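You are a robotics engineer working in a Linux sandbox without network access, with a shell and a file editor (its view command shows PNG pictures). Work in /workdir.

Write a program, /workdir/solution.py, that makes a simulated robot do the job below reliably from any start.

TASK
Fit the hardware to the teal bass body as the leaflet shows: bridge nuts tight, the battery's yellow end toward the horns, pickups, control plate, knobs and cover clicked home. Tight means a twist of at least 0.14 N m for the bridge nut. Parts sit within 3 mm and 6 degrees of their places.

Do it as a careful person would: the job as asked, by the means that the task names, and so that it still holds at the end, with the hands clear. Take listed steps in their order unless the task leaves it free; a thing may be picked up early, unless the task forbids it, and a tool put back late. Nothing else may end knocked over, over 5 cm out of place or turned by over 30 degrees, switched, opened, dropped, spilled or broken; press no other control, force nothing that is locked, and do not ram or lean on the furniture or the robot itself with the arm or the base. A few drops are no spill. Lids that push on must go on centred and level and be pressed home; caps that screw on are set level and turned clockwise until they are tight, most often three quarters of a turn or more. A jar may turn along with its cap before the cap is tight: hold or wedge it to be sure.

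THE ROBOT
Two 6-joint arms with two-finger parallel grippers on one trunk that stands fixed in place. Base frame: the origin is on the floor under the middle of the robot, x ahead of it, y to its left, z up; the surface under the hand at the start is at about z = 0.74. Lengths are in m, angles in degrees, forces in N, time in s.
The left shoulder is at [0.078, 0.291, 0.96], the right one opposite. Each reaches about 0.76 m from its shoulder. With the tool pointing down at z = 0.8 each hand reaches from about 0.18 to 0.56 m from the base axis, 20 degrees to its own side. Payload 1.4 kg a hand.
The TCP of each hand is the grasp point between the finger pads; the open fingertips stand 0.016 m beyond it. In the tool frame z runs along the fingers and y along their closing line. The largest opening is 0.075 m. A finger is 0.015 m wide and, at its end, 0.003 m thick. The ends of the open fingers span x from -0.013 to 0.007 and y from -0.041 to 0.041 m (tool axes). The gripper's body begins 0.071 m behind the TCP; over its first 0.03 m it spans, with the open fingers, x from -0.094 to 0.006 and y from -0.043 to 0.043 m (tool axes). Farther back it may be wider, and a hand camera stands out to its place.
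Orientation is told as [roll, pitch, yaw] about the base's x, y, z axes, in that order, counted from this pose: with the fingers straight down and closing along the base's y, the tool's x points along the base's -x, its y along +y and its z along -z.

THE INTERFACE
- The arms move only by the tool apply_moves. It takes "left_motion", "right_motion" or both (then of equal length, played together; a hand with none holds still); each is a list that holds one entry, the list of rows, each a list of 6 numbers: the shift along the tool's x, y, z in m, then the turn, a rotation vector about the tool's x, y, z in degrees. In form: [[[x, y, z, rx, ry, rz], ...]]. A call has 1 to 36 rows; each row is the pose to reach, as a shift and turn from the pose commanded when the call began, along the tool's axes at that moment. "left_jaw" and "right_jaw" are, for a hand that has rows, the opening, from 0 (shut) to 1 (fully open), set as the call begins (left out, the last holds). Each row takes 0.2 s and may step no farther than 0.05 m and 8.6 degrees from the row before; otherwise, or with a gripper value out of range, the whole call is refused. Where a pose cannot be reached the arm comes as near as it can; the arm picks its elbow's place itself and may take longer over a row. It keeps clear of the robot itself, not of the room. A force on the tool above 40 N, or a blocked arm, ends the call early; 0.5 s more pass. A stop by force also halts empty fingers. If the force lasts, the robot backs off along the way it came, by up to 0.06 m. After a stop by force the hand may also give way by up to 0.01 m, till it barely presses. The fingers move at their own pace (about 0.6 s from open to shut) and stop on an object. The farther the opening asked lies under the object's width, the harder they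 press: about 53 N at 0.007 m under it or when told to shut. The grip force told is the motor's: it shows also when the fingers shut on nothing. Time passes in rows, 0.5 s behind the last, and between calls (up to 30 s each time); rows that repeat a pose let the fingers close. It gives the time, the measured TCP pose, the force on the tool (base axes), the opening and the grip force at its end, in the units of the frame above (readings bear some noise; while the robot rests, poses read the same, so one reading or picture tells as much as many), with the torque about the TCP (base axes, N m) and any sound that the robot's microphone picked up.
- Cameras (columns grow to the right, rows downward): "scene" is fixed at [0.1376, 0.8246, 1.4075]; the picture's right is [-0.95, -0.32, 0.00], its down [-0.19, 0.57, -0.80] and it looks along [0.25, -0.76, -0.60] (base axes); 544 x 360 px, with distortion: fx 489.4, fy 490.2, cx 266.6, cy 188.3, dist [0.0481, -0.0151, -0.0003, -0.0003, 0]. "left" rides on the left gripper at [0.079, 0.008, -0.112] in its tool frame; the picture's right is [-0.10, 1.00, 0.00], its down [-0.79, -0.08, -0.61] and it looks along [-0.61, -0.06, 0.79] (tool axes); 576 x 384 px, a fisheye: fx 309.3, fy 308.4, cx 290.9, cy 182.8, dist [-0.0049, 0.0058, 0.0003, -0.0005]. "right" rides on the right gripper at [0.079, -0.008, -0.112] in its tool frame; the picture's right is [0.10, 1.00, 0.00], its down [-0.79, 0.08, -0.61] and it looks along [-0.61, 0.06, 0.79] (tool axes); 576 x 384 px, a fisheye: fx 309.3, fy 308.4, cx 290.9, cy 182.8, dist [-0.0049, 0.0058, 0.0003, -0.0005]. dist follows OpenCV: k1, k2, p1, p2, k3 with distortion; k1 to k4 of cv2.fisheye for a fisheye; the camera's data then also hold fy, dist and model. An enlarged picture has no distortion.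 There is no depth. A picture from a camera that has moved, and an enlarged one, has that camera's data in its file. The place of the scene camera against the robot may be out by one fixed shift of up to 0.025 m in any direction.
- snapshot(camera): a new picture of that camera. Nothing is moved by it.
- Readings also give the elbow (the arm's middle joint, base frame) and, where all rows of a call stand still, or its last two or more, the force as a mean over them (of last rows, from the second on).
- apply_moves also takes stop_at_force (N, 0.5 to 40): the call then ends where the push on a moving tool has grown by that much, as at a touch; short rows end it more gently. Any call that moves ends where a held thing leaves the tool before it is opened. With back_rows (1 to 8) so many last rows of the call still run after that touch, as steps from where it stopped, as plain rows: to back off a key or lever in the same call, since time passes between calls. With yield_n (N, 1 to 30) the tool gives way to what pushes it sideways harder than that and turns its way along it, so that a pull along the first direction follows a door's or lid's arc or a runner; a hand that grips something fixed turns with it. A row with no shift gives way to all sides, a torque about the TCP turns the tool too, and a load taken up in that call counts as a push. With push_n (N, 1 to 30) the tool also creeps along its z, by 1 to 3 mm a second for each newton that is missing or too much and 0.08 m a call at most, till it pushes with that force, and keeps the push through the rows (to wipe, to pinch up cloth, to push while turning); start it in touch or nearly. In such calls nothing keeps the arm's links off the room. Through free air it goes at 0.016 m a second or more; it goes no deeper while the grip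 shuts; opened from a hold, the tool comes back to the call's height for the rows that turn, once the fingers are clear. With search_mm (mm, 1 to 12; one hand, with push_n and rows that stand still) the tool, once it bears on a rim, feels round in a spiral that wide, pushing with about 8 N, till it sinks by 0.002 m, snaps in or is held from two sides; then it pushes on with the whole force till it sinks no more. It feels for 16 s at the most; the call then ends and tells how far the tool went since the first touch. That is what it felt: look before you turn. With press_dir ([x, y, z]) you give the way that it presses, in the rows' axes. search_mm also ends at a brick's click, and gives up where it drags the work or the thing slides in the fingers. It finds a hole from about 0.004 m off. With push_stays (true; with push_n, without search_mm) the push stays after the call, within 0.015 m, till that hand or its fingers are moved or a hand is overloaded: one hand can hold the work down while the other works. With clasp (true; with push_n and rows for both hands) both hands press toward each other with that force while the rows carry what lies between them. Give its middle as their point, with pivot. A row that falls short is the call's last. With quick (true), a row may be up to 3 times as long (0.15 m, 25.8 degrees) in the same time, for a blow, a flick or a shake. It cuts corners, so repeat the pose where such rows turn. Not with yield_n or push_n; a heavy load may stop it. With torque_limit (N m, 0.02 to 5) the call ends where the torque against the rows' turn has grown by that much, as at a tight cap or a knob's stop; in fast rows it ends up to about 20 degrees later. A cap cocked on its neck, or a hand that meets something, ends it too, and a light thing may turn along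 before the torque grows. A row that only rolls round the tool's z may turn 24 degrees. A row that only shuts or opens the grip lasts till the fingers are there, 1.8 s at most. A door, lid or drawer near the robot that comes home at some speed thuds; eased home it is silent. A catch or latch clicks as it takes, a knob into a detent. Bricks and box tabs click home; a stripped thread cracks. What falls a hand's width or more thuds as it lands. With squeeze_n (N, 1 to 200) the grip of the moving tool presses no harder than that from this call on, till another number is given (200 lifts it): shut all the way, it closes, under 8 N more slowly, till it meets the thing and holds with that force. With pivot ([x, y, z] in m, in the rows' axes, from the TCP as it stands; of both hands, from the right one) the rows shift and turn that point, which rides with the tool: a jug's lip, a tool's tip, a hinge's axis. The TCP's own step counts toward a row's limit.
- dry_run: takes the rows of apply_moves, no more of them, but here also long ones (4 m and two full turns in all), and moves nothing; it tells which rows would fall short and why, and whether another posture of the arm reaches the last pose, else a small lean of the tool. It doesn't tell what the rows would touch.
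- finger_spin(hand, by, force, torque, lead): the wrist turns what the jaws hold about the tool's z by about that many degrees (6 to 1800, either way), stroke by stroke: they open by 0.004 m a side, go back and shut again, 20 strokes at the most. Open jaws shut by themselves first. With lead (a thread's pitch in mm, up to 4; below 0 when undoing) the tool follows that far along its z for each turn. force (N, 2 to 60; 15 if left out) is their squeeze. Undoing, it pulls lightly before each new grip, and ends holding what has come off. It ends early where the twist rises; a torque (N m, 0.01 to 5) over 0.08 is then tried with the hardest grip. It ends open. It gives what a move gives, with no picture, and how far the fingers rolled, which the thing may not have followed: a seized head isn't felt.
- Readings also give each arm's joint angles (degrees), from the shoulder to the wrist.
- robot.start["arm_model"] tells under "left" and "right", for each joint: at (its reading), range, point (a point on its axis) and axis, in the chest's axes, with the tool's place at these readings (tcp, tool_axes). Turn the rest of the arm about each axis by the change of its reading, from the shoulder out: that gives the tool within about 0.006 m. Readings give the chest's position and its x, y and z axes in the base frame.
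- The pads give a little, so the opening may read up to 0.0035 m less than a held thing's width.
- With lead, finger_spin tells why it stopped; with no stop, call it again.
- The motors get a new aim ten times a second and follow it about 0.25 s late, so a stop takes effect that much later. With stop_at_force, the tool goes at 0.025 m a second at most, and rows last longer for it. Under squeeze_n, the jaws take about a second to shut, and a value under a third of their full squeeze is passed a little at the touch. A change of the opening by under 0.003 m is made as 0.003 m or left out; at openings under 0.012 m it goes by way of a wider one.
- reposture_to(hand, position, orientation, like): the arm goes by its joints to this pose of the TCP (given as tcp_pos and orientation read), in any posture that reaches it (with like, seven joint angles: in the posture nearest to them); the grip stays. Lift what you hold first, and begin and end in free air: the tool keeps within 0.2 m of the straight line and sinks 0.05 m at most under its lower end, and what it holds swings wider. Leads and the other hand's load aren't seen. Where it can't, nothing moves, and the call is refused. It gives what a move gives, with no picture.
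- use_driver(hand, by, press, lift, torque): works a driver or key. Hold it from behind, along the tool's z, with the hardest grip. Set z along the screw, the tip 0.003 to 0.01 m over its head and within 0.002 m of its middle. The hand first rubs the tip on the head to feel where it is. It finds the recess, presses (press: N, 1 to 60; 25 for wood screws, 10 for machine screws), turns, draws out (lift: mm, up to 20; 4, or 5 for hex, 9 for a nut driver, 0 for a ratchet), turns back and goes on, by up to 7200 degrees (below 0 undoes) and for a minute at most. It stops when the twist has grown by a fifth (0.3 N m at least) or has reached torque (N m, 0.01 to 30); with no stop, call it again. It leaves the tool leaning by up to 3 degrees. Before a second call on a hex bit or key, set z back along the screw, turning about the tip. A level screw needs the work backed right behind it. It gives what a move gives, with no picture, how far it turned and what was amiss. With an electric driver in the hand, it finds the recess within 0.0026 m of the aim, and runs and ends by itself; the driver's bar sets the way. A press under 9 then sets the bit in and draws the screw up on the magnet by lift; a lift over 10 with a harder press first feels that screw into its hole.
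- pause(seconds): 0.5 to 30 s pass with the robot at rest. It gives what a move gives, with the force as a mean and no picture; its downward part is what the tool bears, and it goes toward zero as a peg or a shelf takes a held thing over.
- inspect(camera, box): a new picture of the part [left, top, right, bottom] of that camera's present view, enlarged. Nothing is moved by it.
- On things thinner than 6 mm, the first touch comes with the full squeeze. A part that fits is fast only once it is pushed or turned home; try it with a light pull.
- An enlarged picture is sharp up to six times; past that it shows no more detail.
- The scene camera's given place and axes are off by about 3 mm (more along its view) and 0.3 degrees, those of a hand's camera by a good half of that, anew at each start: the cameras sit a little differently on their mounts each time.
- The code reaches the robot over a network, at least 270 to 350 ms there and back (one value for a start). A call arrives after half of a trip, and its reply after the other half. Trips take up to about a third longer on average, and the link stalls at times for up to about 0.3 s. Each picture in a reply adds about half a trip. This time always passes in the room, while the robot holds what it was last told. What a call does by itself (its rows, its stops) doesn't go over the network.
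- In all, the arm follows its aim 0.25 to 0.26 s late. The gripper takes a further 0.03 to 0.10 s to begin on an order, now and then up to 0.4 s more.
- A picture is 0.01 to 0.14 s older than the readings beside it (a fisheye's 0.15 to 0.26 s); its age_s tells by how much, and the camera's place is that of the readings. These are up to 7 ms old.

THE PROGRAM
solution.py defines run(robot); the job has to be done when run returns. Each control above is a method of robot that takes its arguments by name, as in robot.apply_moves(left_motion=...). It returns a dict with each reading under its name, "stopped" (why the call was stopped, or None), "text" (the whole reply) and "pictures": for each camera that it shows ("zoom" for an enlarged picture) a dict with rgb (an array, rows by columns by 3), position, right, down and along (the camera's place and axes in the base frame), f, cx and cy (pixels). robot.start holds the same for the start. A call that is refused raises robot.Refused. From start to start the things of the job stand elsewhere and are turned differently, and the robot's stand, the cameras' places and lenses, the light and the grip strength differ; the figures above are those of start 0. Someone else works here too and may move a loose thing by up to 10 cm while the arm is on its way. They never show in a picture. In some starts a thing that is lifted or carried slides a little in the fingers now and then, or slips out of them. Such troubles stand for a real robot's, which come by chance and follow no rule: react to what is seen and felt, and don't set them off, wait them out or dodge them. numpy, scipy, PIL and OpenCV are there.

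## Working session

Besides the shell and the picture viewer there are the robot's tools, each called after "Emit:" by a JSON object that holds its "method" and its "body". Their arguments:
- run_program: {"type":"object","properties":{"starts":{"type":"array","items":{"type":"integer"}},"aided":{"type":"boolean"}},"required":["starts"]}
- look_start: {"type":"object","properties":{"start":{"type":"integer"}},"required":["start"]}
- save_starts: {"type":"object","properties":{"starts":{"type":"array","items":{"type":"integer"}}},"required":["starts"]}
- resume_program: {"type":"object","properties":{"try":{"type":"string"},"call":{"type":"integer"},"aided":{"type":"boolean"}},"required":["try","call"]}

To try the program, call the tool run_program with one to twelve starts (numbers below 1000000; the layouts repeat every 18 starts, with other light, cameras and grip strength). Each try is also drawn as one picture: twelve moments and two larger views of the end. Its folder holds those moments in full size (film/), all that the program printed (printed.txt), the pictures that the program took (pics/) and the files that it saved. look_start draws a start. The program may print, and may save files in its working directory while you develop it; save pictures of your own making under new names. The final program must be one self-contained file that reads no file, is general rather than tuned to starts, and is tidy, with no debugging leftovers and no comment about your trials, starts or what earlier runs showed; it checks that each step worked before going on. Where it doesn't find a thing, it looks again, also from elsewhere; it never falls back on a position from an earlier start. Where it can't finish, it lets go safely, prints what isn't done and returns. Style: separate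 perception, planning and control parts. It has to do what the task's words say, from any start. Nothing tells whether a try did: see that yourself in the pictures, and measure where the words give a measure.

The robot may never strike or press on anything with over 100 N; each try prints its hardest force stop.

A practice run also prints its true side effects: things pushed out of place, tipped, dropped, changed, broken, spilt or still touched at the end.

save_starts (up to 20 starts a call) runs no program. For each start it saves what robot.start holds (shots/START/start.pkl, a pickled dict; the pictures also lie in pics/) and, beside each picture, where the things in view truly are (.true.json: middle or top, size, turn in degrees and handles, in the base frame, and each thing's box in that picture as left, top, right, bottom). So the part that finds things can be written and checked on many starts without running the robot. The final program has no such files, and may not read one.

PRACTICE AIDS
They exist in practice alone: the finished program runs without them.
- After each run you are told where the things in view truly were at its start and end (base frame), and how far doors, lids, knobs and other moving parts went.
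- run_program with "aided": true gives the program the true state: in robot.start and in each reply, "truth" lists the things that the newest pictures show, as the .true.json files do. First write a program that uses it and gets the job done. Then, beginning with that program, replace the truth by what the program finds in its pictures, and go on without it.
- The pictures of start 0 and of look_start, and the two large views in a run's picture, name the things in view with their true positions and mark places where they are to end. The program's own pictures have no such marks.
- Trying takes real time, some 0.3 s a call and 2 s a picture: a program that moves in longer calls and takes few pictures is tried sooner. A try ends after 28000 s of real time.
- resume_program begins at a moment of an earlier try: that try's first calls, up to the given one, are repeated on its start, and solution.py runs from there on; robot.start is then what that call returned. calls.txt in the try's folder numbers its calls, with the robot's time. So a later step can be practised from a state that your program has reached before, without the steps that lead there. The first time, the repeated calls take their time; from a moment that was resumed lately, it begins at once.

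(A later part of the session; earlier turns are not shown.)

```bash
cd /workdir && cat src/80_handling.py
```

```text
# ======================================================================================
# Control: taking parts, setting them down and putting them in
# ======================================================================================

STROKE_STEP, HOP, HOME, CLICK_FORCES = 5, 0.005, 0.0018, (10, 18, 26, 33)


def nearest_twin(kind, seat, pose):
    """The seat, turned as the part may be so that it is nearest to this pose."""
    if kind.round:
        return shift(seat[:3, 3]) @ swing(pose[:3, 2], seat[:3, 2]) @ spin(pose)
    return min(seat @ kind.twins, key=lambda twin: gap(twin, pose)[1])


class Hold:
    """A part between an arm's fingers; the grip is its pose in the tool's frame.

    The bias is how far touches have found it to be from where the pictures show it.
    """

    def __init__(self, arm, part, grip, carry):
        self.arm, self.part, self.kind, self.rough = arm, part, part.kind, carry.rough
        self.width = arm.opening if carry.rough else carry.width
        self.way_back = replace(carry, place=arm.tool, grasp=inverse(grip), rest=part.pose)
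        self.bias = np.zeros(3)
        self.set_grip(grip)

    def set_grip(self, grip):
        shape = self.kind.shape
        self.grip, self.arm.load = grip, apply(grip, np.vstack([shape.hull, shape.skin[::4]]))

    @property
    def pose(self):
        return self.arm.tool @ self.grip

    @property
    def firm(self):
        least = max(0.005, self.width / 3) if self.rough else self.width - 0.0045
        return least < self.arm.opening < self.width + 0.003

    def gauge(self, higher, most):
        """A touch tells that the part is so much higher than thought, along the camera's sight."""
        ray = unit(self.grip[:3, 3] - self.arm.lens.eye)
        move = ray * np.clip(higher / (self.arm.tool[2, :3] @ ray), -most, most)
        self.bias = self.bias + move
        self.set_grip(shift(move) @ self.grip)
        if np.linalg.norm(self.bias) > 0.0085:
            raise Trouble(f"the {self.kind.name} does not come down on the rim of its seat")

    def tool_for(self, pose):
        return pose @ inverse(self.grip)

    def check(self):
        if not self.firm:
            raise Trouble(f"the {self.kind.name} is not in the fingers as it should be")

    def refit(self, view, play, blockers=()):
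        """See how the part sits in the fingers, where it was known to so many mm."""
        self.check()
        tool = self.arm.tool
        seen = tool @ shift(-self.bias) @ self.grip
        fit = fit_held(self.kind, seen, tool, -upward(tool), view, play, blockers)
        if fit.support < 0.25:
            raise Trouble(f"the {self.kind.name} does not show in the fingers")
        self.set_grip(shift(self.bias) @ inverse(tool) @ fit.pose)
        return fit

    def look(self, play):
        """Make sure of the part in the fingers; how a pinched one sits is left open."""
        self.check()
        if not self.rough:
            self.refit(self.arm.enlarge(apply(self.pose, self.kind.shape.hull), 0.012), play)

    def lower(self, pose, beyond):
        """Go down gently to this pose of the part, and so much farther as far as it can."""
        self.arm.glide(self.tool_for(shift(0, 0, -beyond) @ pose), stride=0.003, bearing=True)
        self.check()

    def release(self, spare, carried=True):
        """Stop pressing and open the fingers by that much."""
        self.arm.load = None
        self.arm.relax()
        self.arm.set_jaw(self.width + spare, 3)
        if carried:
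            self.part.pose = self.pose


class Fitter:
    """Brings one part after another to its seat."""

    def __init__(self, bench):
        self.bench, self.hold, self.stance = bench, None, None

    def plan(self, part, seat):
        """The next carry; the clutter counts for less if there is no safe way otherwise."""
        bench, best, least = self.bench, None, np.inf
        arms = {hand: arm.kinematics for hand, arm in bench.arms.items()}
        for doubted, risk in ((0, 0), (0.005, 1), (0.015, 4), (1, 6)):
            terrain = bench.room_for(part, doubted)
            for rough in (False, True):
                if least > 5 + risk:
                    carry = (plan_pinch(terrain, arms, part, bench.rng) if rough
                             else plan_carry(terrain, arms, part, seat))
                    if carry and carry.risk + risk + 2 * rough < least:
                        best, least = carry, carry.risk + risk + 2 * rough
        drag = plan_drag(bench.room_for(part, 0.005), arms, part) if least > 7 else None
        return drag if drag and drag.risk < least else best

    def sight(self, arm, part):
        """The pose of a loose part as the hand over it sees it."""
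        kind, view = part.kind, arm.enlarge(part.hull, 0.014)
        flat = gap(flattened(kind, part.pose), np.eye(4))[1] < 3
        prior = doubt((4, 4, 1.2), (0.7, 0.7, 5) if flat else (3, 3, 5))
        blockers = [(self.bench.terrain([part], 1), np.eye(4), 0.0)]
        fit = max((fit_part(kind, part.pose, view, prior, spans + (2, 1.5, 1, 0.7), part.centre,
                            blockers) for spans in ((3,), (7, 5, 3))), key=lambda fit: fit.support)
        if fit.support < 0.4:
            part.studied = False
            raise Trouble(f"the {kind.name} does not lie as it did")
        return fit.pose

    def come_over(self, part, move):
        """Bring the hand close over a part; returns its arm and the move's pick as now seen."""
        bench, self.stance = self.bench, move.pick
        arm, terrain = bench.use(move.hand), bench.terrain(doubted=0.015)
        over = approach(terrain, arm.kinematics, move.pick, move.opening)
        top = layers(part.hull[:, :2], part.hull[:, 2].max())
        aside = vantage(terrain, arm.kinematics, arm.lens, over, top, bench.rng)
        arm.go(terrain, *((over, move.opening) if aside is None else (aside, OPEN)), 0.008)
        seen = self.sight(arm, part)
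        if part.kind.round:
            seen = nearest_twin(part.kind, seen, part.pose)
        tool, part.pose = seen @ inverse(part.pose) @ move.pick, seen
        if aside is not None:
            arm.go(terrain, approach(terrain, arm.kinematics, tool, move.opening), move.opening,
                   0.008)
        tips = finger_points(tool[None], FINGER_END, move.opening)[0, :, 2].min()
        above = hovering(tool, max(part.hull[:, 2].max() - tips + 0.005, 0.022))
        arm.glide(above)
        arm.settle_at(above, 0.0012, 2)
        return arm, tool

    def drag(self, part, drag):
        """Slide a part along under the tips of the closed fingers."""
        arm, tool = self.come_over(part, drag)
        self.bench.shunned.append(tool)
        arm.set_jaw(0)
        arm.glide(hovering(tool, -0.003), stride=0.004, bearing=True)
        start, part.studied = arm.tool, False
        moves = shift(np.outer(np.linspace(0, 1, 12), drag.move))
        points = apply(moves, apply(tool @ inverse(drag.pick), drag.point)[None])[:, 0]
        arm.bear_down(start, points[0], 3)
        arm.follow(arm.kinematics.pressing(moves @ start, points, 3), 0.004, bearing=True)
        arm.relax()
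        part.pose = shift((arm.tool - start)[:3, 3] * [1, 1, 0]) @ part.pose
        arm.rise(HOVER)

    def take(self, part, carry):
        """Close the fingers on a part, lift it and see how it sits in them."""
        arm, tool = self.come_over(part, carry)
        arm.descend(tool)
        grip = inverse(arm.tool) @ tool @ inverse(carry.grasp)
        arm.set_jaw(0, 3, 200 * part.kind.size + 4 if carry.rough else 200)
        grip = shift(0, -apply(grip, carry.grasp[:3, 3])[1], 0) @ grip
        self.hold, part.studied = Hold(arm, part, grip, carry), False
        self.hold.check()
        self.bench.loose.remove(part)
        arm.rise(HOVER + 0.005)
        self.hold.look(1.2)

    def let_go(self, spare, note):
        hold, self.hold = self.hold, None
        hold.release(spare)
        note(hold.part)
        hold.arm.rise(HOVER)

    def set_down(self, carry):
        """Put the held part where the carry ends, so that it comes to lie as planned."""
        bench, hold, arm, self.stance = self.bench, self.hold, self.hold.arm, carry.place
        pose = carry.place @ inverse(carry.grasp)
        tool = hold.tool_for(nearest_twin(hold.kind, pose, carry.place @ hold.grip))
        arm.go(bench.terrain(doubted=0.015), arm.kinematics.solve(hovering(tool)), None, 0.008)
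        with suppress(Trouble):
            hold.look(0.4)
        hold.check()
        pose = nearest_twin(hold.kind, pose, hold.pose)
        arm.settle_at(hold.tool_for(shift(0, 0, 0.008) @ pose), 0.002, 2)
        for beyond in (0.005, 0.009):
            hold.lower(pose, beyond)
            if (pose - hold.pose)[2, 3] < beyond - 0.003:
                break
        self.let_go(WIDE, bench.loose.append)
        part, ground = hold.part, apply(carry.rest, hold.kind.shape.hull)[:, 2].min()
        part.pose = lay_down(part.kind, flattened(part.kind, part.pose) @ spin(part.pose),
                             np.r_[part.centre[:2], ground])
        part.studied = not carry.rough

    def see_seat(self, view, kind, number, hidden=()):
        """Where a seat truly is: by the body with all its parts, then by what it is cut into."""
        bench, pivot = self.bench, (self.bench.body @ kind.seat(number))[:3, 3]
        others = [part for part in bench.fitted if part is not bench.seated(kind, number)]
        placed = [(part.kind.shape, part.kind.seat(part.number)) for part in others]
        hidden = [*hidden, *((part.kind.shape, part.pose, 2 * MM) for part in bench.fitted
                             if part not in others)]
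        whole = fit_assembly(view, bench.body, placed, pivot, hidden)
        if whole.support < 0.33:
            raise Trouble(f"the seat of the {kind.name} does not show")
        if whole.support > 0.45 and gap(level(whole.pose, BODY_TOP), bench.body)[0] > 0.002:
            bench.settle(whole.pose, bench.mat)
        bearer, place = (kind.host.shape, kind.host.seat(0)) if kind.host else (BODY, np.eye(4))
        hidden += [(shape, whole.pose @ pose, MM) for shape, pose in placed if shape is not bearer]
        hidden += [(BODY_BLOCK, whole.pose, -0.5 * MM)] * (bearer is not BODY)
        fit = fit_shape(bearer, whole.pose @ place, [view], doubt((0.7, 0.7, 0.4), (0.2, 0.2, 0.5)),
                        (1.5, 1, 0.7, 0.5), pivot, hidden)
        return (fit.pose @ inverse(place) if fit.support > 0.4 else whole.pose) @ kind.seat(number)

    def aim(self, number):
        """The seat, as one picture shows it together with the held part."""
        hold, kind = self.hold, self.hold.kind
        seat = self.bench.body @ kind.seat(number)
        view = hold.arm.enlarge(np.vstack([apply(pose, kind.shape.hull)
                                           for pose in (seat, hold.pose)]), 0.028)
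        hold.refit(view, 0.3, [(BODY_BLOCK, self.bench.body, 0.0)]
                   + [(part.kind.shape, part.pose, 0.5 * MM) for part in self.bench.fitted])
        seat = self.see_seat(view, kind, number, [(kind.shape, hold.pose, MM)])
        return nearest_twin(kind, seat, hold.pose)

    def come_to_seat(self, carry, number):
        """Bring the held part close over its seat; returns the seat as seen from there."""
        bench, hold, arm, kind = self.bench, self.hold, self.hold.arm, self.hold.kind
        seat = nearest_twin(kind, bench.body @ kind.seat(number), carry.place @ hold.grip)
        terrain, entry = bench.terrain(doubted=0.015), kind.entry * MM
        tool = hold.tool_for(shift(0, 0, entry) @ seat)
        arm.go(terrain, approach(terrain, arm.kinematics, tool, arm.opening, arm.load, 0.012), None,
               0.008)
        seat = self.aim(number)
        height = (hold.pose - seat)[2, 3]
        if height > entry + 0.017:
            arm.settle_at(hold.tool_for(shift(0, 0, height) @ seat), 0.001, 3)
        arm.settle_at(hold.tool_for(shift(0, 0, entry + HOP + MM) @ seat), 0.0004, 3)
        return self.aim(number)

    def hook_on(self, seat):
        """Tip the held cover over a corner of its box, draw it snug there and lay it level."""
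        hold, arm, touching = self.hold, self.hold.arm, 4.4
        corners = hooking_corners(self.bench.terrain(doubted=1), arm.kinematics, seat, hold.grip,
                                  arm.opening)
        for corner in np.tile(corners, (2, 1)):
            arm.settle_at(hold.tool_for(hooked(seat, corner, 5, 13)), 0.001, 3)
            hold.lower(hooked(seat, corner, 5, touching), 0.007)
            hold.gauge((hooked(seat, corner, 5, touching) - hold.pose)[2, 3], 0.005)
            way = [hold.tool_for(hooked(seat, corner, *step))
                   for step in ((4, 3), (-5, 3), (-5, 3, 0), (-4, -2, 0))]
            arm.glide(*way, stride=0.002, sweep=1.5, bearing=True)
            arm.bear_down(arm.tool, seat[:3, 3], 4.5)
            if (hold.pose - seat)[2, 3] < 0.004:
                return seat
            arm.rise(HOP + 0.006)
            seat = self.aim(0)
        return self.hop_in(seat, 0)

    def hop_in(self, seat, number):
        """Hop the held part onto its seat until it sinks in; returns the seat as last seen.

        A small part is first set down beside the way in, to feel how high the rim holds it.
        """
        hold, arm, kind = self.hold, self.hold.arm, self.hold.kind
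        entry, caught, drift, rim = kind.entry * MM, kind.caught * MM, np.zeros(3), np.inf
        for attempt in range(20):
            feeling = kind.beside is not None and attempt % 6 == 0
            aside = (0.0055 * (arm.tool if kind.round else seat)[:3, :3] @ kind.beside if feeling
                     else 0.5 * MM * np.sqrt(max(attempt - 3, 0)) * turn(Z, 137 * attempt)[:3, 0])
            arm.settle_at(hold.tool_for(shift(aside + (entry + HOP) * Z) @ seat),
                          0.001 if feeling else 0.0004, 3)
            hold.lower(shift(aside - drift + entry * Z) @ seat, 0.003)
            arm.bear_down(arm.tool, apply(hold.pose, kind.middle), 4.5)
            landed = (hold.pose - seat)[:3, 3] - aside
            seat = self.aim(number)
            seen, felt = entry - (hold.pose - seat)[2, 3], rim - arm.tool[2, 3]
            if feeling or kind.beside is None and seen < caught:
                hold.gauge(seen, 0.009 if feeling else 0.003)
                rim = arm.tool[2, 3]
            elif seen > caught / 2 and felt > caught:
                return seat
            drift += 0.4 * landed * [1, 1, 0] * (not feeling)
            arm.rise(HOP + MM + max(entry - (hold.pose - seat)[2, 3], 0))
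        raise Trouble(f"the {kind.name} does not enter its seat")

    def press(self, arm, tool, point, forces, play=np.inf):
        """Press with growing force until a click is heard; tells whether it was.

        If the tool stays above its pose by more than the play, the part is perched on something.
        """
        link, snaps, perched = self.bench.link, self.bench.link.snaps, False
        with suppress(Trouble):
            for force in forces:
                stopped = arm.bear_down(tool, point, force)["stopped"]
                perched = (arm.tool - tool)[2, 3] > play and link.snaps == snaps
                if stopped or perched or link.snaps > snaps:
                    break
        arm.relax()
        if perched:
            raise Trouble("the part does not go down into its seat")
        return link.snaps > snaps

    def insert(self, carry, number):
        """Put the held part into its seat, as deep as the fingers can take it, and let go."""
        bench, hold, arm, kind = self.bench, self.hold, self.hold.arm, self.hold.kind
        snaps, self.stance, hold.part.number = bench.link.snaps, carry.place, number
        seat = self.come_to_seat(carry, number)
        seat = self.hook_on(seat) if kind is COVER else self.hop_in(seat, number)
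        pose = shift(0, 0, (seat - hold.pose)[2, 3] + 0.006 * (kind is NUT)) @ hold.pose
        tool, point = hold.tool_for(pose), apply(pose, kind.middle)
        if kind is NUT or hand_fits(bench.room_for(hold.part, 1), tool[None],
                                    hold.width + RELEASE)[0]:
            hold.lower(pose, 0.004)
            self.press(arm, tool, point, *((CLICK_FORCES, 0.0028) if kind.clicks else ((4,),)))
        else:
            hold.lower(shift(0, 0, kind.let_go * MM) @ pose, 0.0)
        hold.part.fast = kind is not NUT and (bench.link.snaps > snaps or not kind.clicks)
        self.let_go(RELEASE + MM, bench.seat)

    def see_fitted(self, view, part):
        """How far above its seat a view shows a fitted part; None if it does not show it there."""
        kind, bench = part.kind, self.bench
        seat = self.see_seat(view, kind, part.number)
        body = seat @ inverse(kind.seat(part.number))
        blockers = [(BODY_BLOCK, body, 0.0)] + [
            (other.kind.shape, body @ inverse(bench.body) @ other.pose, 0.0)
            for other in bench.fitted if other is not part]
        fits = [fit_shape(kind.shape, shift(0, 0, height) @ seat, [view],
                          doubt((0.4, 0.4, 3), (1.5, 1.5, 0.7)), (2.5, 2, 1.5, 1, 0.7, 0.5),
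                          blockers=blockers) for height in np.arange(0, kind.entry, 3.5) * MM]
        fit = max(fits, key=lambda fit: fit.support - np.interp(
            (fit.pose - seat)[2, 3], (-0.003, -0.002, 0, 0.02), (0.2, 0, 0, 0.12)))
        colour = colour_match(view, kind, fit.pose, blockers, BODY_TOP + 0.003)
        there = (fit.support > 0.45 and fit.length > kind.size
                 and colour > (0.6 if kind is COVER else 0.25))
        return (fit.pose - seat)[2, 3] if there else None

    def measure(self, arm, part):
        """How far above its seat a fitted part stands, seen by this arm or else from elsewhere.

        A part that should be home by now is given a second look if it does not seem so.
        """
        bench, views, heights = self.bench, [], []
        while len(views) < 3 and len(heights) <= part.fast and min(heights, default=1) > HOME:
            if views or arm is None or angle(apply(arm.tool, arm.lens.eye) - part.centre, Z) < 16:
                arm = bench.look_at(part.centre, part.kind.size, views)
            arm.back_off(bench.terrain(doubted=1), 0.003)
            if arm.opening < OPEN - 0.003:
                arm.set_jaw(OPEN)
            views.append(arm.enlarge(part.hull, 0.028))
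            height = self.see_fitted(views[-1], part)
            heights += [] if height is None else [height]
        if not heights:
            bench.loosen(part)
            raise Trouble(f"the {part.kind.name} is not in its seat")
        return min(heights)

    def push_home(self, part):
        """Press on a part that lies in its seat with the tips of the closed fingers."""
        bench, kind = self.bench, part.kind
        terrain = bench.terrain(doubted=1)
        points = apply(part.pose, [(x, 0, 0) for x in ((-0.02, 0.02) if kind is PLATE else (0,))])
        points[:, 2] = terrain.height(points)
        (tools, points), costs = fingertips_at(points), {}
        for hand, arm in bench.arms.items():
            costs[hand] = stance_costs(terrain, arm.kinematics, shift(0, 0, 0.004) @ tools, 0.0)
            fits = np.isfinite(costs[hand])
            costs[hand][fits] += 5 * ~can_press(arm.kinematics, tools[fits], points[fits])
        hand = min(HANDS, key=lambda hand: costs[hand].min())
        best = costs[hand].argmin()
        if not np.isfinite(costs[hand][best]):
            raise Trouble(f"no way to press the {kind.name}")
        arm, tool, point = bench.use(hand), tools[best], points[best]
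        bench.shunned.append(tool)
        arm.go(terrain, arm.kinematics.solve(hovering(tool, 0.025)), 0.0, 0.006)
        arm.settle_at(hovering(tool, 0.008), 0.001, 3)
        arm.glide(hovering(tool, -0.003), stride=0.003, bearing=True)
        part.fast |= self.press(arm, tool, point, CLICK_FORCES if kind.clicks else (8,))
        arm.rise(HOVER)
        return arm

    def turning_ways(self, part, arm, terrain):
        """The tool's poses along the best clockwise stroke on a nut, and how far it turns."""
        best, step = (0, None), STROKE_STEP
        for tilt in np.arange(-30, 46, 7.5):
            tools = (shift(part.pose[:3, 3] + 0.011 * Z) @ turn(Z, -np.arange(0, 720, step))
                     @ turn(Y, tilt) @ DOWN @ shift(0, 0, 0.003 - TIP))
            q = arm.kinematics.solve(tools)
            fits = np.isfinite(stance_costs(terrain, arm.kinematics, tools, 0.0237 + 0.008))
            fits[1:] &= np.abs(np.diff(q, axis=0)).max(1) < 3 * step
            for first in np.flatnonzero(fits[:len(fits) // 2]):
                count = np.cumprod(fits[first:first + 44]).sum()
                if step * (count - 1) - abs(tilt) > best[0]:
                    best = (step * (count - 1) - abs(tilt), tools[first:first + count])
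        return best

    def tighten(self, part, height, torque=0.3):
        """Screw a nut down its stud, stroke by stroke, until it takes that twist."""
        bench, width = self.bench, 0.0237
        terrain = bench.terrain([part], 1)
        ways = {hand: self.turning_ways(part, arm, terrain) for hand, arm in bench.arms.items()}
        hand = max(HANDS, key=lambda hand: ways[hand][0])
        if ways[hand][0] < 15:
            raise Trouble("no room to turn the bridge nut")
        arm, way = bench.use(hand), ways[hand][1]
        arm.go(bench.terrain(doubted=1), arm.kinematics.solve(hovering(way[len(way) // 2])), OPEN,
               0.006)
        view = arm.enlarge(part.hull, 0.028)
        way = shift((self.see_seat(view, NUT, part.number) - part.pose)[:3, 3]) @ way
        arm.set_jaw(width + 0.008)
        arm.settle_at(shift(0, 0, height + 0.018) @ way[len(way) // 2], 0.001, 2)
        back = way[len(way) // 2::-1]
        turned = 0.0
        while turned < 10 * 360:
            lift = shift(0, 0, max(height - turned / 360 * MM, 0))
            arm.follow(arm.kinematics.solve(lift @ back), sweep=8)
            arm.settle_at(lift @ way[0], 0.001, 2)
            arm.set_jaw(0, 3)
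            if not 0.019 < arm.opening < 0.026:
                raise Trouble("the bridge nut is not between the fingers")
            before = arm.reading("ft_torque")[2]
            reply = arm.follow(arm.kinematics.solve(lift @ way), sweep=6, bearing=True,
                               torque_limit=torque)
            tight = reply["stopped"] and self.wring(arm, part, before, torque) > 0.7 * torque
            reached = np.argmin([gap(arm.tool, tool)[1] for tool in way])
            arm.relax()
            arm.set_jaw(width + 0.008)
            if tight:
                part.fast = True
                arm.rise(HOVER)
                return arm
            turned, back = turned + max(reached * STROKE_STEP, 30), way[reached::-1]
        raise Trouble("the bridge nut does not get tight")

    def wring(self, arm, part, before, torque):
        """Turn a gripped nut on by a few degrees, up to that twist; returns the twist felt."""
        start, felt = arm.tool, []
        for degrees in np.arange(2, 15, 1.5):
            tool = shift(part.centre) @ turn(Z, -degrees) @ shift(-part.centre) @ start
            arm.glide(tool, bearing=True, settle=3)
            felt.append(arm.reading("ft_torque")[2] - before)
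            if min(felt[-2:]) > torque:
                break
        return np.sort(felt)[-2:].mean()

    def bring(self, kind, number):
        """Put a loose part into that seat, by as many carries as it takes; returns the last arm."""
        bench = self.bench
        part = bench.seek(kind)
        for _ in range(6):
            if not (part.studied or bench.study(part)):
                raise Trouble(f"the {kind.name} is not where it was")
            carry = self.plan(part, bench.body @ kind.seat(number))
            if not carry:
                raise Trouble(f"no way to take the {kind.name} to its seat")
            if isinstance(carry, Drag):
                self.drag(part, carry)
                continue
            self.take(part, carry)
            if carry.rest is None:
                self.insert(carry, number)
                return bench.arms[carry.hand]
            self.set_down(carry)
        raise Trouble(f"the {kind.name} does not come to lie as it is needed")

    def fit(self, kind, number):
        """Fill a seat, or go on with the part that is in it, and see that the part is home."""
        arm = None if self.bench.seated(kind, number) else self.bring(kind, number)
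        part = self.bench.seated(kind, number)
        height = self.measure(arm, part)
        for _ in range(5):
            if height > HOME or not part.fast:
                arm = self.tighten(part, height) if kind is NUT else self.push_home(part)
                height = self.measure(arm, part)
        part.home = height <= HOME
        if not part.home:
            raise Trouble(f"the {kind.name} does not go home")
        if not part.fast:
            print(f"The {kind.name} is pressed home, but it was not heard to click.")

    def recover(self):
        """After a mishap: put back what is still held, and get both hands open and clear."""
        bench, hold = self.bench, self.hold
        if self.stance is not None:
            bench.shunned.append(self.stance)
        if hold and hold.firm:
            if hold.part in bench.loose:
                bench.loose.remove(hold.part)
            with suppress(Trouble):
                hold.arm.relax()
                hold.arm.back_off(bench.terrain(doubted=1))
                self.set_down(hold.way_back)
                hold.part.studied = False
        if self.hold:
            self.give_up()
        for arm in bench.arms.values():
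            with suppress(Trouble):
                arm.relax()
                arm.back_off(bench.terrain(doubted=0.015))
        self.stance = None

    def give_up(self):
        """Open the fingers where they are, after lowering what they may still hold."""
        bench, hold, arm = self.bench, self.hold, self.hold.arm
        self.hold, taken, held = None, hold.part not in bench.loose, arm.opening > 0.004
        if taken and held:
            hull = apply(hold.pose, hold.kind.shape.hull)
            drop = (hull[:, 2] - bench.terrain(doubted=1).height(hull).clip(TABLE_TOP)).min()
            with suppress(Trouble):
                arm.glide(shift(0, 0, -max(drop, 0)) @ arm.tool, stride=0.006, bearing=True)
        hold.release(max(arm.opening - hold.width, 0) + WIDE, taken)
        if taken and bench.over_seat(hold.part):
            bench.seat(hold.part)
        elif taken:
            (bench.loosen if held else bench.lose)(hold.part)
```

```bash
cd /workdir && cat src/76_bench.py src/90_job.py
```

```text
# ======================================================================================
# Control: looking over the workplace
# ======================================================================================

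PARKED = np.array([-50.0, -10, 115, 75, 90, 0])


class Bench:
    """What is known of the workplace, and the moves that find it out."""

    def __init__(self, robot):
        self.link = Link(robot)
        self.arms = {hand: Arm(self.link, hand) for hand in HANDS}
        self.rng = np.random.default_rng(0)
        self.body = self.mat = self.bare = None
        self.brink = 0.0
        self.loose, self.fitted, self.last_seen, self.shunned, self.decoys = [], [], {}, [], []
        self.clutter = Terrain.flat(0).heights

    def settle(self, body, mat):
        """Take over the places of the body and the mat; the fitted parts ride with the body."""
        body = level(body, BODY_TOP)
        for part in self.fitted:
            part.pose = body @ inverse(self.body) @ part.pose
        self.body, self.mat = body, level(mat, MAT_TOP)
        self.bare = Terrain.around(self.mat, self.body, self.brink)

    def terrain(self, without=(), doubted=0.0):
        """All that is known but these parts, the clutter taken as lower by so much."""
        ground = Terrain(np.maximum(self.bare.heights, self.clutter - doubted), self.shunned)
        return ground.plus([(part.kind.shape, part.pose) for part in self.loose + self.fitted
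                            if part not in without])

    def room_for(self, part, doubted):
        """The terrain in which a part is handled; fingers on a saddle pass close by the next."""
        alike = [other for other in self.fitted if other.kind is part.kind is SADDLE]
        return self.terrain([part] + alike, doubted).plus(
            [(SADDLE_CORE, other.pose) for other in alike if other is not part])

    def missing(self, kind, support=0.0):
        return len(kind.seats) - sum(part.kind is kind and part.support > support
                                     for part in self.loose + self.fitted)

    def seated(self, kind, number):
        return next((part for part in self.fitted if part.kind is kind and part.number == number),
                    None)

    def over_seat(self, part):
        """Whether a part is just above the seat that it is meant for."""
        if part.number is None or self.seated(part.kind, part.number):
            return False
        miss = (part.pose - self.body @ part.kind.seat(part.number))[:3, 3]
        return np.linalg.norm(miss[:2]) < 0.008 and miss[2] < part.kind.entry * MM + 0.02

    def seat(self, part):
        """Note that a part is in its seat."""
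        part.pose = self.body @ part.kind.seat(part.number)
        self.fitted.append(part)

    def lose(self, part):
        """Note that a part is no longer where it was thought to be."""
        for parts in (self.loose, self.fitted):
            if part in parts:
                parts.remove(part)
        if part.support > 0.5:
            self.last_seen[part.kind] = part.centre

    def loosen(self, part):
        """Note that a part lies loose about where it was thought to be."""
        self.lose(part)
        self.loose.append(Part(part.kind, part.pose, part.support))

    def use(self, hand, margin=0.012):
        """That arm, with the other one out of its way."""
        for other in self.arms.values():
            if other.hand != hand and np.abs(other.angles - PARKED).max() > 12:
                other.go(self.terrain(), PARKED, margin=margin)
        return self.arms[hand]

    def set_up(self):
        body = level(self.find_body(), BODY_TOP)
        self.settle(body, guess_mat(body))
        self.calibrate()

    def find_body(self):
        """A first place for the body: from where the hands are, or else by looking around."""
        for arm in self.arms.values():
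            fit = sight_body([arm.snapshot()], None, 0, 0)
            if fit:
                return fit.pose
        self.bare = Terrain.flat(TABLE_TOP + 0.12).plus([(PLATFORM, np.eye(4))])
        for hand, reach, inward in product(HANDS, (0.25, 0.33), (45, 10)):
            arm = self.use(hand)
            out = turn(Z, -arm.kinematics.side * inward)
            tool = shift(arm.kinematics.base + 0.03 * Z) @ out @ shift(reach, 0, 0) @ DOWN
            arm.go(self.bare, arm.kinematics.solve(tool), OPEN)
            fit = sight_body([arm.snapshot()], None, 0, 0)
            if fit:
                return fit.pose
        raise Trouble("the bass body is not to be seen")

    def find_body_again(self):
        """Look whether the body still lies where it did."""
        view = self.look_at(self.body[:3, 3], 0.3, distances=(0.27, 0.34)).snapshot()
        fit = sight_body([view], self.body, 6, 2)
        if fit and gap(fit.pose, self.body)[0] > 0.004:
            self.settle(fit.pose, self.mat)

    def measure_mount(self, arm):
        views = []
        for opening in (0.025, OPEN):
            arm.set_jaw(opening, 4)
            view = arm.enlarge(apply(arm.tool, [(0, y, 0) for y in (-0.04, 0.04)]))
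            view.pose, view.blockers = view.local, []
            views.append((view, arm.opening))
        arm.set_mount(fit_mount(views) @ arm.mount)

    def sight_from_afar(self, arm, postures):
        """Look at the body from a posture that is unlike the earlier ones."""
        margin = 0.03 if len(postures) > 1 else 0.05
        targets = apply(self.body, BODY.point[::20])
        q, shown, _ = sight_options(self.bare, arm.kinematics, arm.lens, targets, (0.2, 0.34),
                                    margin, self.rng)
        if not len(q):
            raise Trouble("the body is out of the arm's sight")
        unlike = np.min([np.linalg.norm((q - p) * [0.3, 1, 1, 1, 1, 0.5], axis=1)
                         for p in postures], 0) if postures else 100 - 30 * travel(arm.angles, q)
        arm.go(self.bare, q[np.argmax(unlike * np.minimum(shown.mean(1), 0.75) ** 3)], OPEN, margin)
        if not postures:
            self.measure_mount(arm)
        postures.append(arm.angles)
        view = arm.snapshot()
        return view, sight_body([view], self.body, *((15, 4) if len(postures) < 3 else (4, 1)))

    def calibrate(self, looks=7):
        """Measure both arms' errors against the body, and find the mat."""
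        kinematics = {hand: arm.kinematics for hand, arm in self.arms.items()}
        sightings, views = [], []
        for hand in HANDS:
            arm, postures = self.use(hand, 0.04), []
            for _ in range(looks):
                view, fit = self.sight_from_afar(arm, postures)
                if fit:
                    tool = arm.tool
                    sightings.append(Sighting(hand, arm.joints,
                                              inverse(tool) @ fit.pose, fit.information))
                    views.append((view, inverse(fit.pose) @ view.pose))
                    body, misses = calibrate(kinematics, sightings, self.body)
                    self.settle(body, guess_mat(body))
        for view, against_body in views:
            view.pose = self.body @ against_body
        views = [view for view, _ in views]
        for hand, arm in self.arms.items():
            own = [view for view in views if view.hand == hand]
            arm.white = mat_colour(own, self.body)
            for view in own:
                view.balance(arm.white)
        mat = fit_mat(views, self.body).pose
        self.brink = find_brink(views, mat, self.body)
        self.settle(self.body, mat)

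    def floor(self, top=MAT_TOP):
        """Points up to that level where a part can lie within an arm's reach."""
        places = np.stack(np.mgrid[-0.23:0.36:0.02, -0.52:0.521:0.02, 0:1], -1).reshape(-1, 3)
        points = apply(self.mat, places)
        points[:, 2] = self.bare.height(points) + 0.008
        reach = [np.linalg.norm((points - arm.kinematics.base)[:, :2], axis=1)
                 for arm in self.arms.values()]
        return points[(self.bare.height(points, 0.006) < top + 0.003) & (np.min(reach, 0) < 0.68)
                      & (points[:, 0] > self.brink)]

    def survey(self, points):
        """Views that show these points from near and from above, as far as that can be."""
        terrain, unseen = self.terrain(doubted=1), np.ones(len(points), bool)
        high = Terrain(np.maximum(terrain.heights, BODY_TOP))
        for hand in sorted(HANDS, key=lambda hand: -travel(self.arms[hand].angles, PARKED)):
            side = self.arms[hand].kinematics.side
            for _ in range(8):
                todo = np.flatnonzero(unseen & (side * points[:, 1] > -0.03))
                if len(todo) < 3:
                    break
                arm = self.arms[hand]
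                q, shown, ray = sight_options(terrain, arm.kinematics, arm.lens, points[todo],
                                              (0.22, 0.32), 0.05, self.rng)
                shown &= (np.linalg.norm(ray, axis=2) < 0.4) & (angle(ray, Z) < 50)
                if not len(q) or shown.sum(1).max() < 3:
                    break
                best = np.argmax(shown.sum(1) * (1 - 0.1 * travel(arm.angles, q)))
                self.use(hand).go(high, q[best], OPEN, 0.004)
                unseen[todo[shown[best]]] = False
                yield arm.snapshot()

    def look_at(self, point, size, earlier=(), axis=Z, distances=(0.19, 0.25)):
        """Bring a camera near a point: away from the earlier views, and facing along the axis."""
        terrain = self.terrain(doubted=0.015)
        high = Terrain(np.maximum(terrain.heights, BODY_TOP))
        targets = point + np.array(list(product((0, -1, 1), (0, -1, 1), [0]))) * size / 3
        targets[:, 2] = np.clip(terrain.height(targets), point[2] + 0.004, point[2] + 0.05)

        def remoteness(arm):
            parked = np.abs(arm.angles - PARKED).max() < 12
            return np.linalg.norm((point - arm.kinematics.base)[:2]) + 0.08 * parked

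        for (margin, count, least), arm in product(((0.035, 2500, 6), (0.02, 25000, 1)),
                                                   sorted(self.arms.values(), key=remoteness)):
            q, shown, ray = sight_options(terrain, arm.kinematics, arm.lens, targets, distances,
                                          margin, self.rng, count)
            if (shown[:, 0] & (shown.mean(1) > 0.3 + least / 15)).sum() >= least:
                ray = unit(ray[:, 0])
                unlike = np.min([angle(ray, view.eye - point) for view in earlier]
                                + [np.full(len(q), 50)], 0)
                worth = (8 * shown.mean(1) + 2 * shown[:, 0] - 0.3 * travel(arm.angles, q)
                         - np.abs(angle(ray, Z) - 28) / 30 + unlike / 25
                         + 2 * np.minimum(np.abs(ray @ axis), 0.5))
                self.use(arm.hand).go(high, q[worth.argmax()], OPEN, 0.004)
                return arm
        raise Trouble("no camera can look there")

    def grounds(self, view, points):
        """The view spread over the levels on which these points lie."""
        high = points[:, 2] > BODY_TOP
        return ([Ground(view, self.mat, self.body, self.brink)] if not high.all() else []) + (
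            [BodyTop(view, self.body)] if high.any() else [])

    def find_parts(self, points, kinds=LEAFLET_ORDER):
        """Look over these points, and then closely at each patch that may be a missing part."""
        blobs = [blob for view in self.survey(points) for ground in self.grounds(view, points)
                 for blob in ground.blobs(self.loose + self.fitted)]

        def order(blob):
            outside = -within_mat(apply(inverse(self.mat), blob.point)) - blob.length / 2
            return np.ceil(max(outside, 0) / 0.02), blob.point[1] > 0, blob.cut, -blob.length

        seen = []
        for blob in sorted(blobs, key=order):
            known = any(part.covers(blob.point[None], 0.011) for part in self.loose)
            again = any(np.linalg.norm(blob.point - other.point) < 0.012
                        and blob.length < 1.5 * other.length for other in seen)
            wanted = any(kind in kinds and self.missing(kind, 0.5) > 0 for kind in blob.kinds())
            near = np.linalg.norm(points - blob.point, axis=1).min() < 0.05 + blob.length / 2
            if wanted and near and not (known and blob.length < 0.14 or again):
                seen.append(blob)
                with suppress(Trouble):
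                    self.examine(blob)

    def comb(self, kind):
        """Try for a part all over the body, whose hollows and fittings may disguise its colour."""
        terrain, last = self.terrain(doubted=1), self.last_seen.get(kind, 0)
        places = np.stack(np.mgrid[-0.2:0.21:0.025, -0.125:0.13:0.025, 0:1], -1).reshape(-1, 3)
        spots = apply(self.body, places)
        spots[:, 2] = terrain.height(spots) + 0.008
        spots = spots[spots[:, 2] > HOLLOW_FLOOR]
        while len(spots) and self.missing(kind):
            plain = np.abs(spots[:, 2] - 0.008 - BODY_TOP) < MM
            first = spots[np.argmin(np.linalg.norm(spots - last, axis=1) + plain)]
            close = np.linalg.norm((spots - first)[:, :2], axis=1) < 0.04
            with suppress(Trouble):
                view = self.look_at(first, 0.06).enlarge(spots[close], 0.5 * kind.size + 0.012)
                part = self.adopt([recognise(kind, [view], spot, 0.015, terrain)
                                   for spot in spots[close]])
                if part and self.study(part):
                    return
            spots = spots[~close]

    def seek(self, kind):
        """A loose part of this kind; a missing one is sought near its last place, then all over."""
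        floor = self.floor(BODY_TOP)

        def nearby():
            away = np.linalg.norm((floor - self.last_seen.get(kind, np.inf))[:, :2], axis=1)
            self.find_parts(floor[away < 0.13], [kind])

        for search in (lambda: None, nearby, lambda: self.find_parts(floor, [kind]),
                       lambda: self.comb(kind)):
            search()
            for part in sorted((part for part in self.loose if part.kind is kind), key=lambda part:
                               (not part.studied, part.support < 0.5, angle(part.pose[:3, 2], Z))):
                if part.studied or self.study(part):
                    return part
        raise Missing(f"a {kind.name} is not to be found")

    def adopt(self, findings):
        """Take the best credible finding that no known part explains, and note it as a part."""
        fresh = [finding for finding in findings if finding.credible and not any(
            part.covers(apply(finding.pose, finding.kind.core), 0.0)
            for part in self.loose + self.fitted)]
        if not fresh:
            return None
        best = max(fresh, key=lambda finding: finding.evidence)
        findings.remove(best)
        astray = max(-within_mat(apply(inverse(self.mat), best.pose[:3, 3])) - 0.03, 0)
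        new = Part(best.kind, best.pose, max(best.support - 2 * astray, 0.1))
        new.support *= 0.6 ** sum(new.covers(decoy[None], 0.012) for decoy in self.decoys)
        self.loose.append(new)
        if self.missing(best.kind) < 0:
            self.loose.remove(min((part for part in self.loose if part.kind is best.kind),
                                  key=lambda part: part.support))
        return new

    def examine(self, blob):
        """Note the parts that an enlarged picture shows where this patch was."""
        half = max(blob.length / 2, 0.025) + 0.03
        view = self.look_at(blob.point, blob.length).enlarge(blob.point[None], half)
        (ground,), tried, found = self.grounds(view, blob.point[None]), [], []
        while True:
            terrain = self.terrain(doubted=1)
            patches = [patch for patch in ground.blobs(self.loose + self.fitted)
                       if np.linalg.norm(patch.point - blob.point) < half - 0.015]
            for patch in patches:
                for kind in patch.kinds():
                    if not any(kind is other and np.linalg.norm(patch.point - point) < 0.006
                               for other, point in tried):
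                        tried.append((kind, patch.point))
                        found.append(recognise(kind, [view], patch.point, patch.span(kind),
                                               terrain))
            if not self.adopt(found):
                return

    def study(self, part):
        """Look at a part from several sides; note how it lies and what stands around it.

        Tells whether the part is there.
        """
        kind, zooms, wides, terrain = part.kind, [], [], self.terrain([part], 1)
        seats = [seat for seat in self.body @ np.array([*map(kind.seat, range(len(kind.seats)))])
                 if np.linalg.norm((apply(seat, kind.middle) - part.centre)[:2]) < 0.009]
        while len(zooms) < 4:
            arm = self.look_at(part.centre, kind.size, zooms, part.pose[:3, 2])
            zooms.append(arm.enlarge(part.centre[None], 0.6 * kind.size + 0.019))
            wides.append(arm.snapshot())
            if len(zooms) > 1:
                found = max([recognise(kind, zooms[-3:], part.centre, max(0.01, kind.size / 4),
                                       terrain)]
                            + [recognise_askew(kind, zooms[-3:], seat, terrain) for seat in seats],
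                            key=lambda finding: finding.evidence)
                plain = (gap(flattened(kind, found.pose), np.eye(4))[1] < 4
                         and within_mat(apply(inverse(self.mat), part.hull)).min() > 0.02)
                if found.sureness > 0.5 and (len(zooms) > 2 or found.credible and plain):
                    break
        if not found.credible:
            self.lose(part)
            self.decoys.append(part.centre)
            return False
        part.pose, part.support, part.studied = found.pose, 1.0, True
        for view, pose in zip(wides[-3:], found.poses):
            view.pose = shift(part.centre - apply(pose, kind.middle)) @ view.pose
        self.map_clutter(part.centre, wides[-3:])
        return True

    def map_clutter(self, centre, views, half=0.11):
        grid = Terrain.GRID
        window = tuple(slice(*ends) for ends in zip(grid.index(centre - half),
                                                    grid.index(centre + half)))
        places = grid.points(0)[window]
        grounds = [Ground(view, self.mat, self.body, self.brink) for view in views]
        heights = carve(grounds, self.loose, places)
        shaded = self.bare.height(places, 0.03) > MAT_TOP + 0.02
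        self.clutter[window] = np.where(shaded, 0, heights)




# ======================================================================================
# The job
# ======================================================================================

class Job:
    """The steps of the leaflet, each tried again after a mishap."""

    def __init__(self, robot):
        self.bench = Bench(robot)
        self.fitter = Fitter(self.bench)

    def persist(self, step, *arguments, patience=15):
        """Do a step; after a mishap clear the hands, look at the body and try again."""
        self.bench.shunned.clear()
        while True:
            try:
                return step(*arguments)
            except Trouble as trouble:
                patience -= 5 if isinstance(trouble, Missing) else 1
                if self.bench.body is not None:
                    self.fitter.recover()
                if patience <= 0:
                    raise
                print(f"Trying again: {trouble}.")
                if self.bench.body is not None:
                    with suppress(Trouble):
                        self.bench.find_body_again()

    def open_seats(self, kind):
        """The seats with no part home in them, from the robot outward as the fingers slant so."""
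        bench = self.bench
        done = [part.number for part in bench.fitted if part.kind is kind and part.home]
        return sorted(set(range(len(kind.seats))) - set(done),
                      key=lambda number: (bench.body @ kind.seat(number))[0, 3])

    def prepare(self):
        self.persist(self.bench.set_up)
        self.persist(self.bench.find_parts, self.bench.floor())

    def check_saddles(self):
        """The saddles only stand in their pockets: see that each still does, or put it back."""
        for _ in range(3):
            before = list(self.bench.fitted)
            for number in range(len(SADDLE.seats)):
                self.persist(self.fitter.fit, SADDLE, number)
            if self.bench.fitted == before:
                break

    def assemble(self):
        for kind in LEAFLET_ORDER:
            while self.open_seats(kind):
                self.persist(self.fitter.fit, kind, self.open_seats(kind)[0])
            if kind in (SADDLE, LEAFLET_ORDER[-1]):
                self.check_saddles()

    def undone(self):
        """The names of the parts that are not known to be home."""
        if self.bench.body is None:
            return [kind.name for kind in LEAFLET_ORDER for _ in kind.seats]
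        return [kind.name for kind in LEAFLET_ORDER for _ in self.open_seats(kind)]

    def withdraw(self):
        """Take both hands away from the work."""
        if self.bench.body is not None:
            for arm in self.bench.arms.values():
                with suppress(Trouble):
                    arm.go(self.bench.terrain(), PARKED)


def run(robot):
    job = Job(robot)
    try:
        job.prepare()
        job.assemble()
    except Trouble as trouble:
        print(f"Stopped: {trouble}.")
    job.withdraw()
    undone = job.undone()
    print("Not done: " + ", ".join(undone) + "." if undone else "All hardware is fitted.")
```

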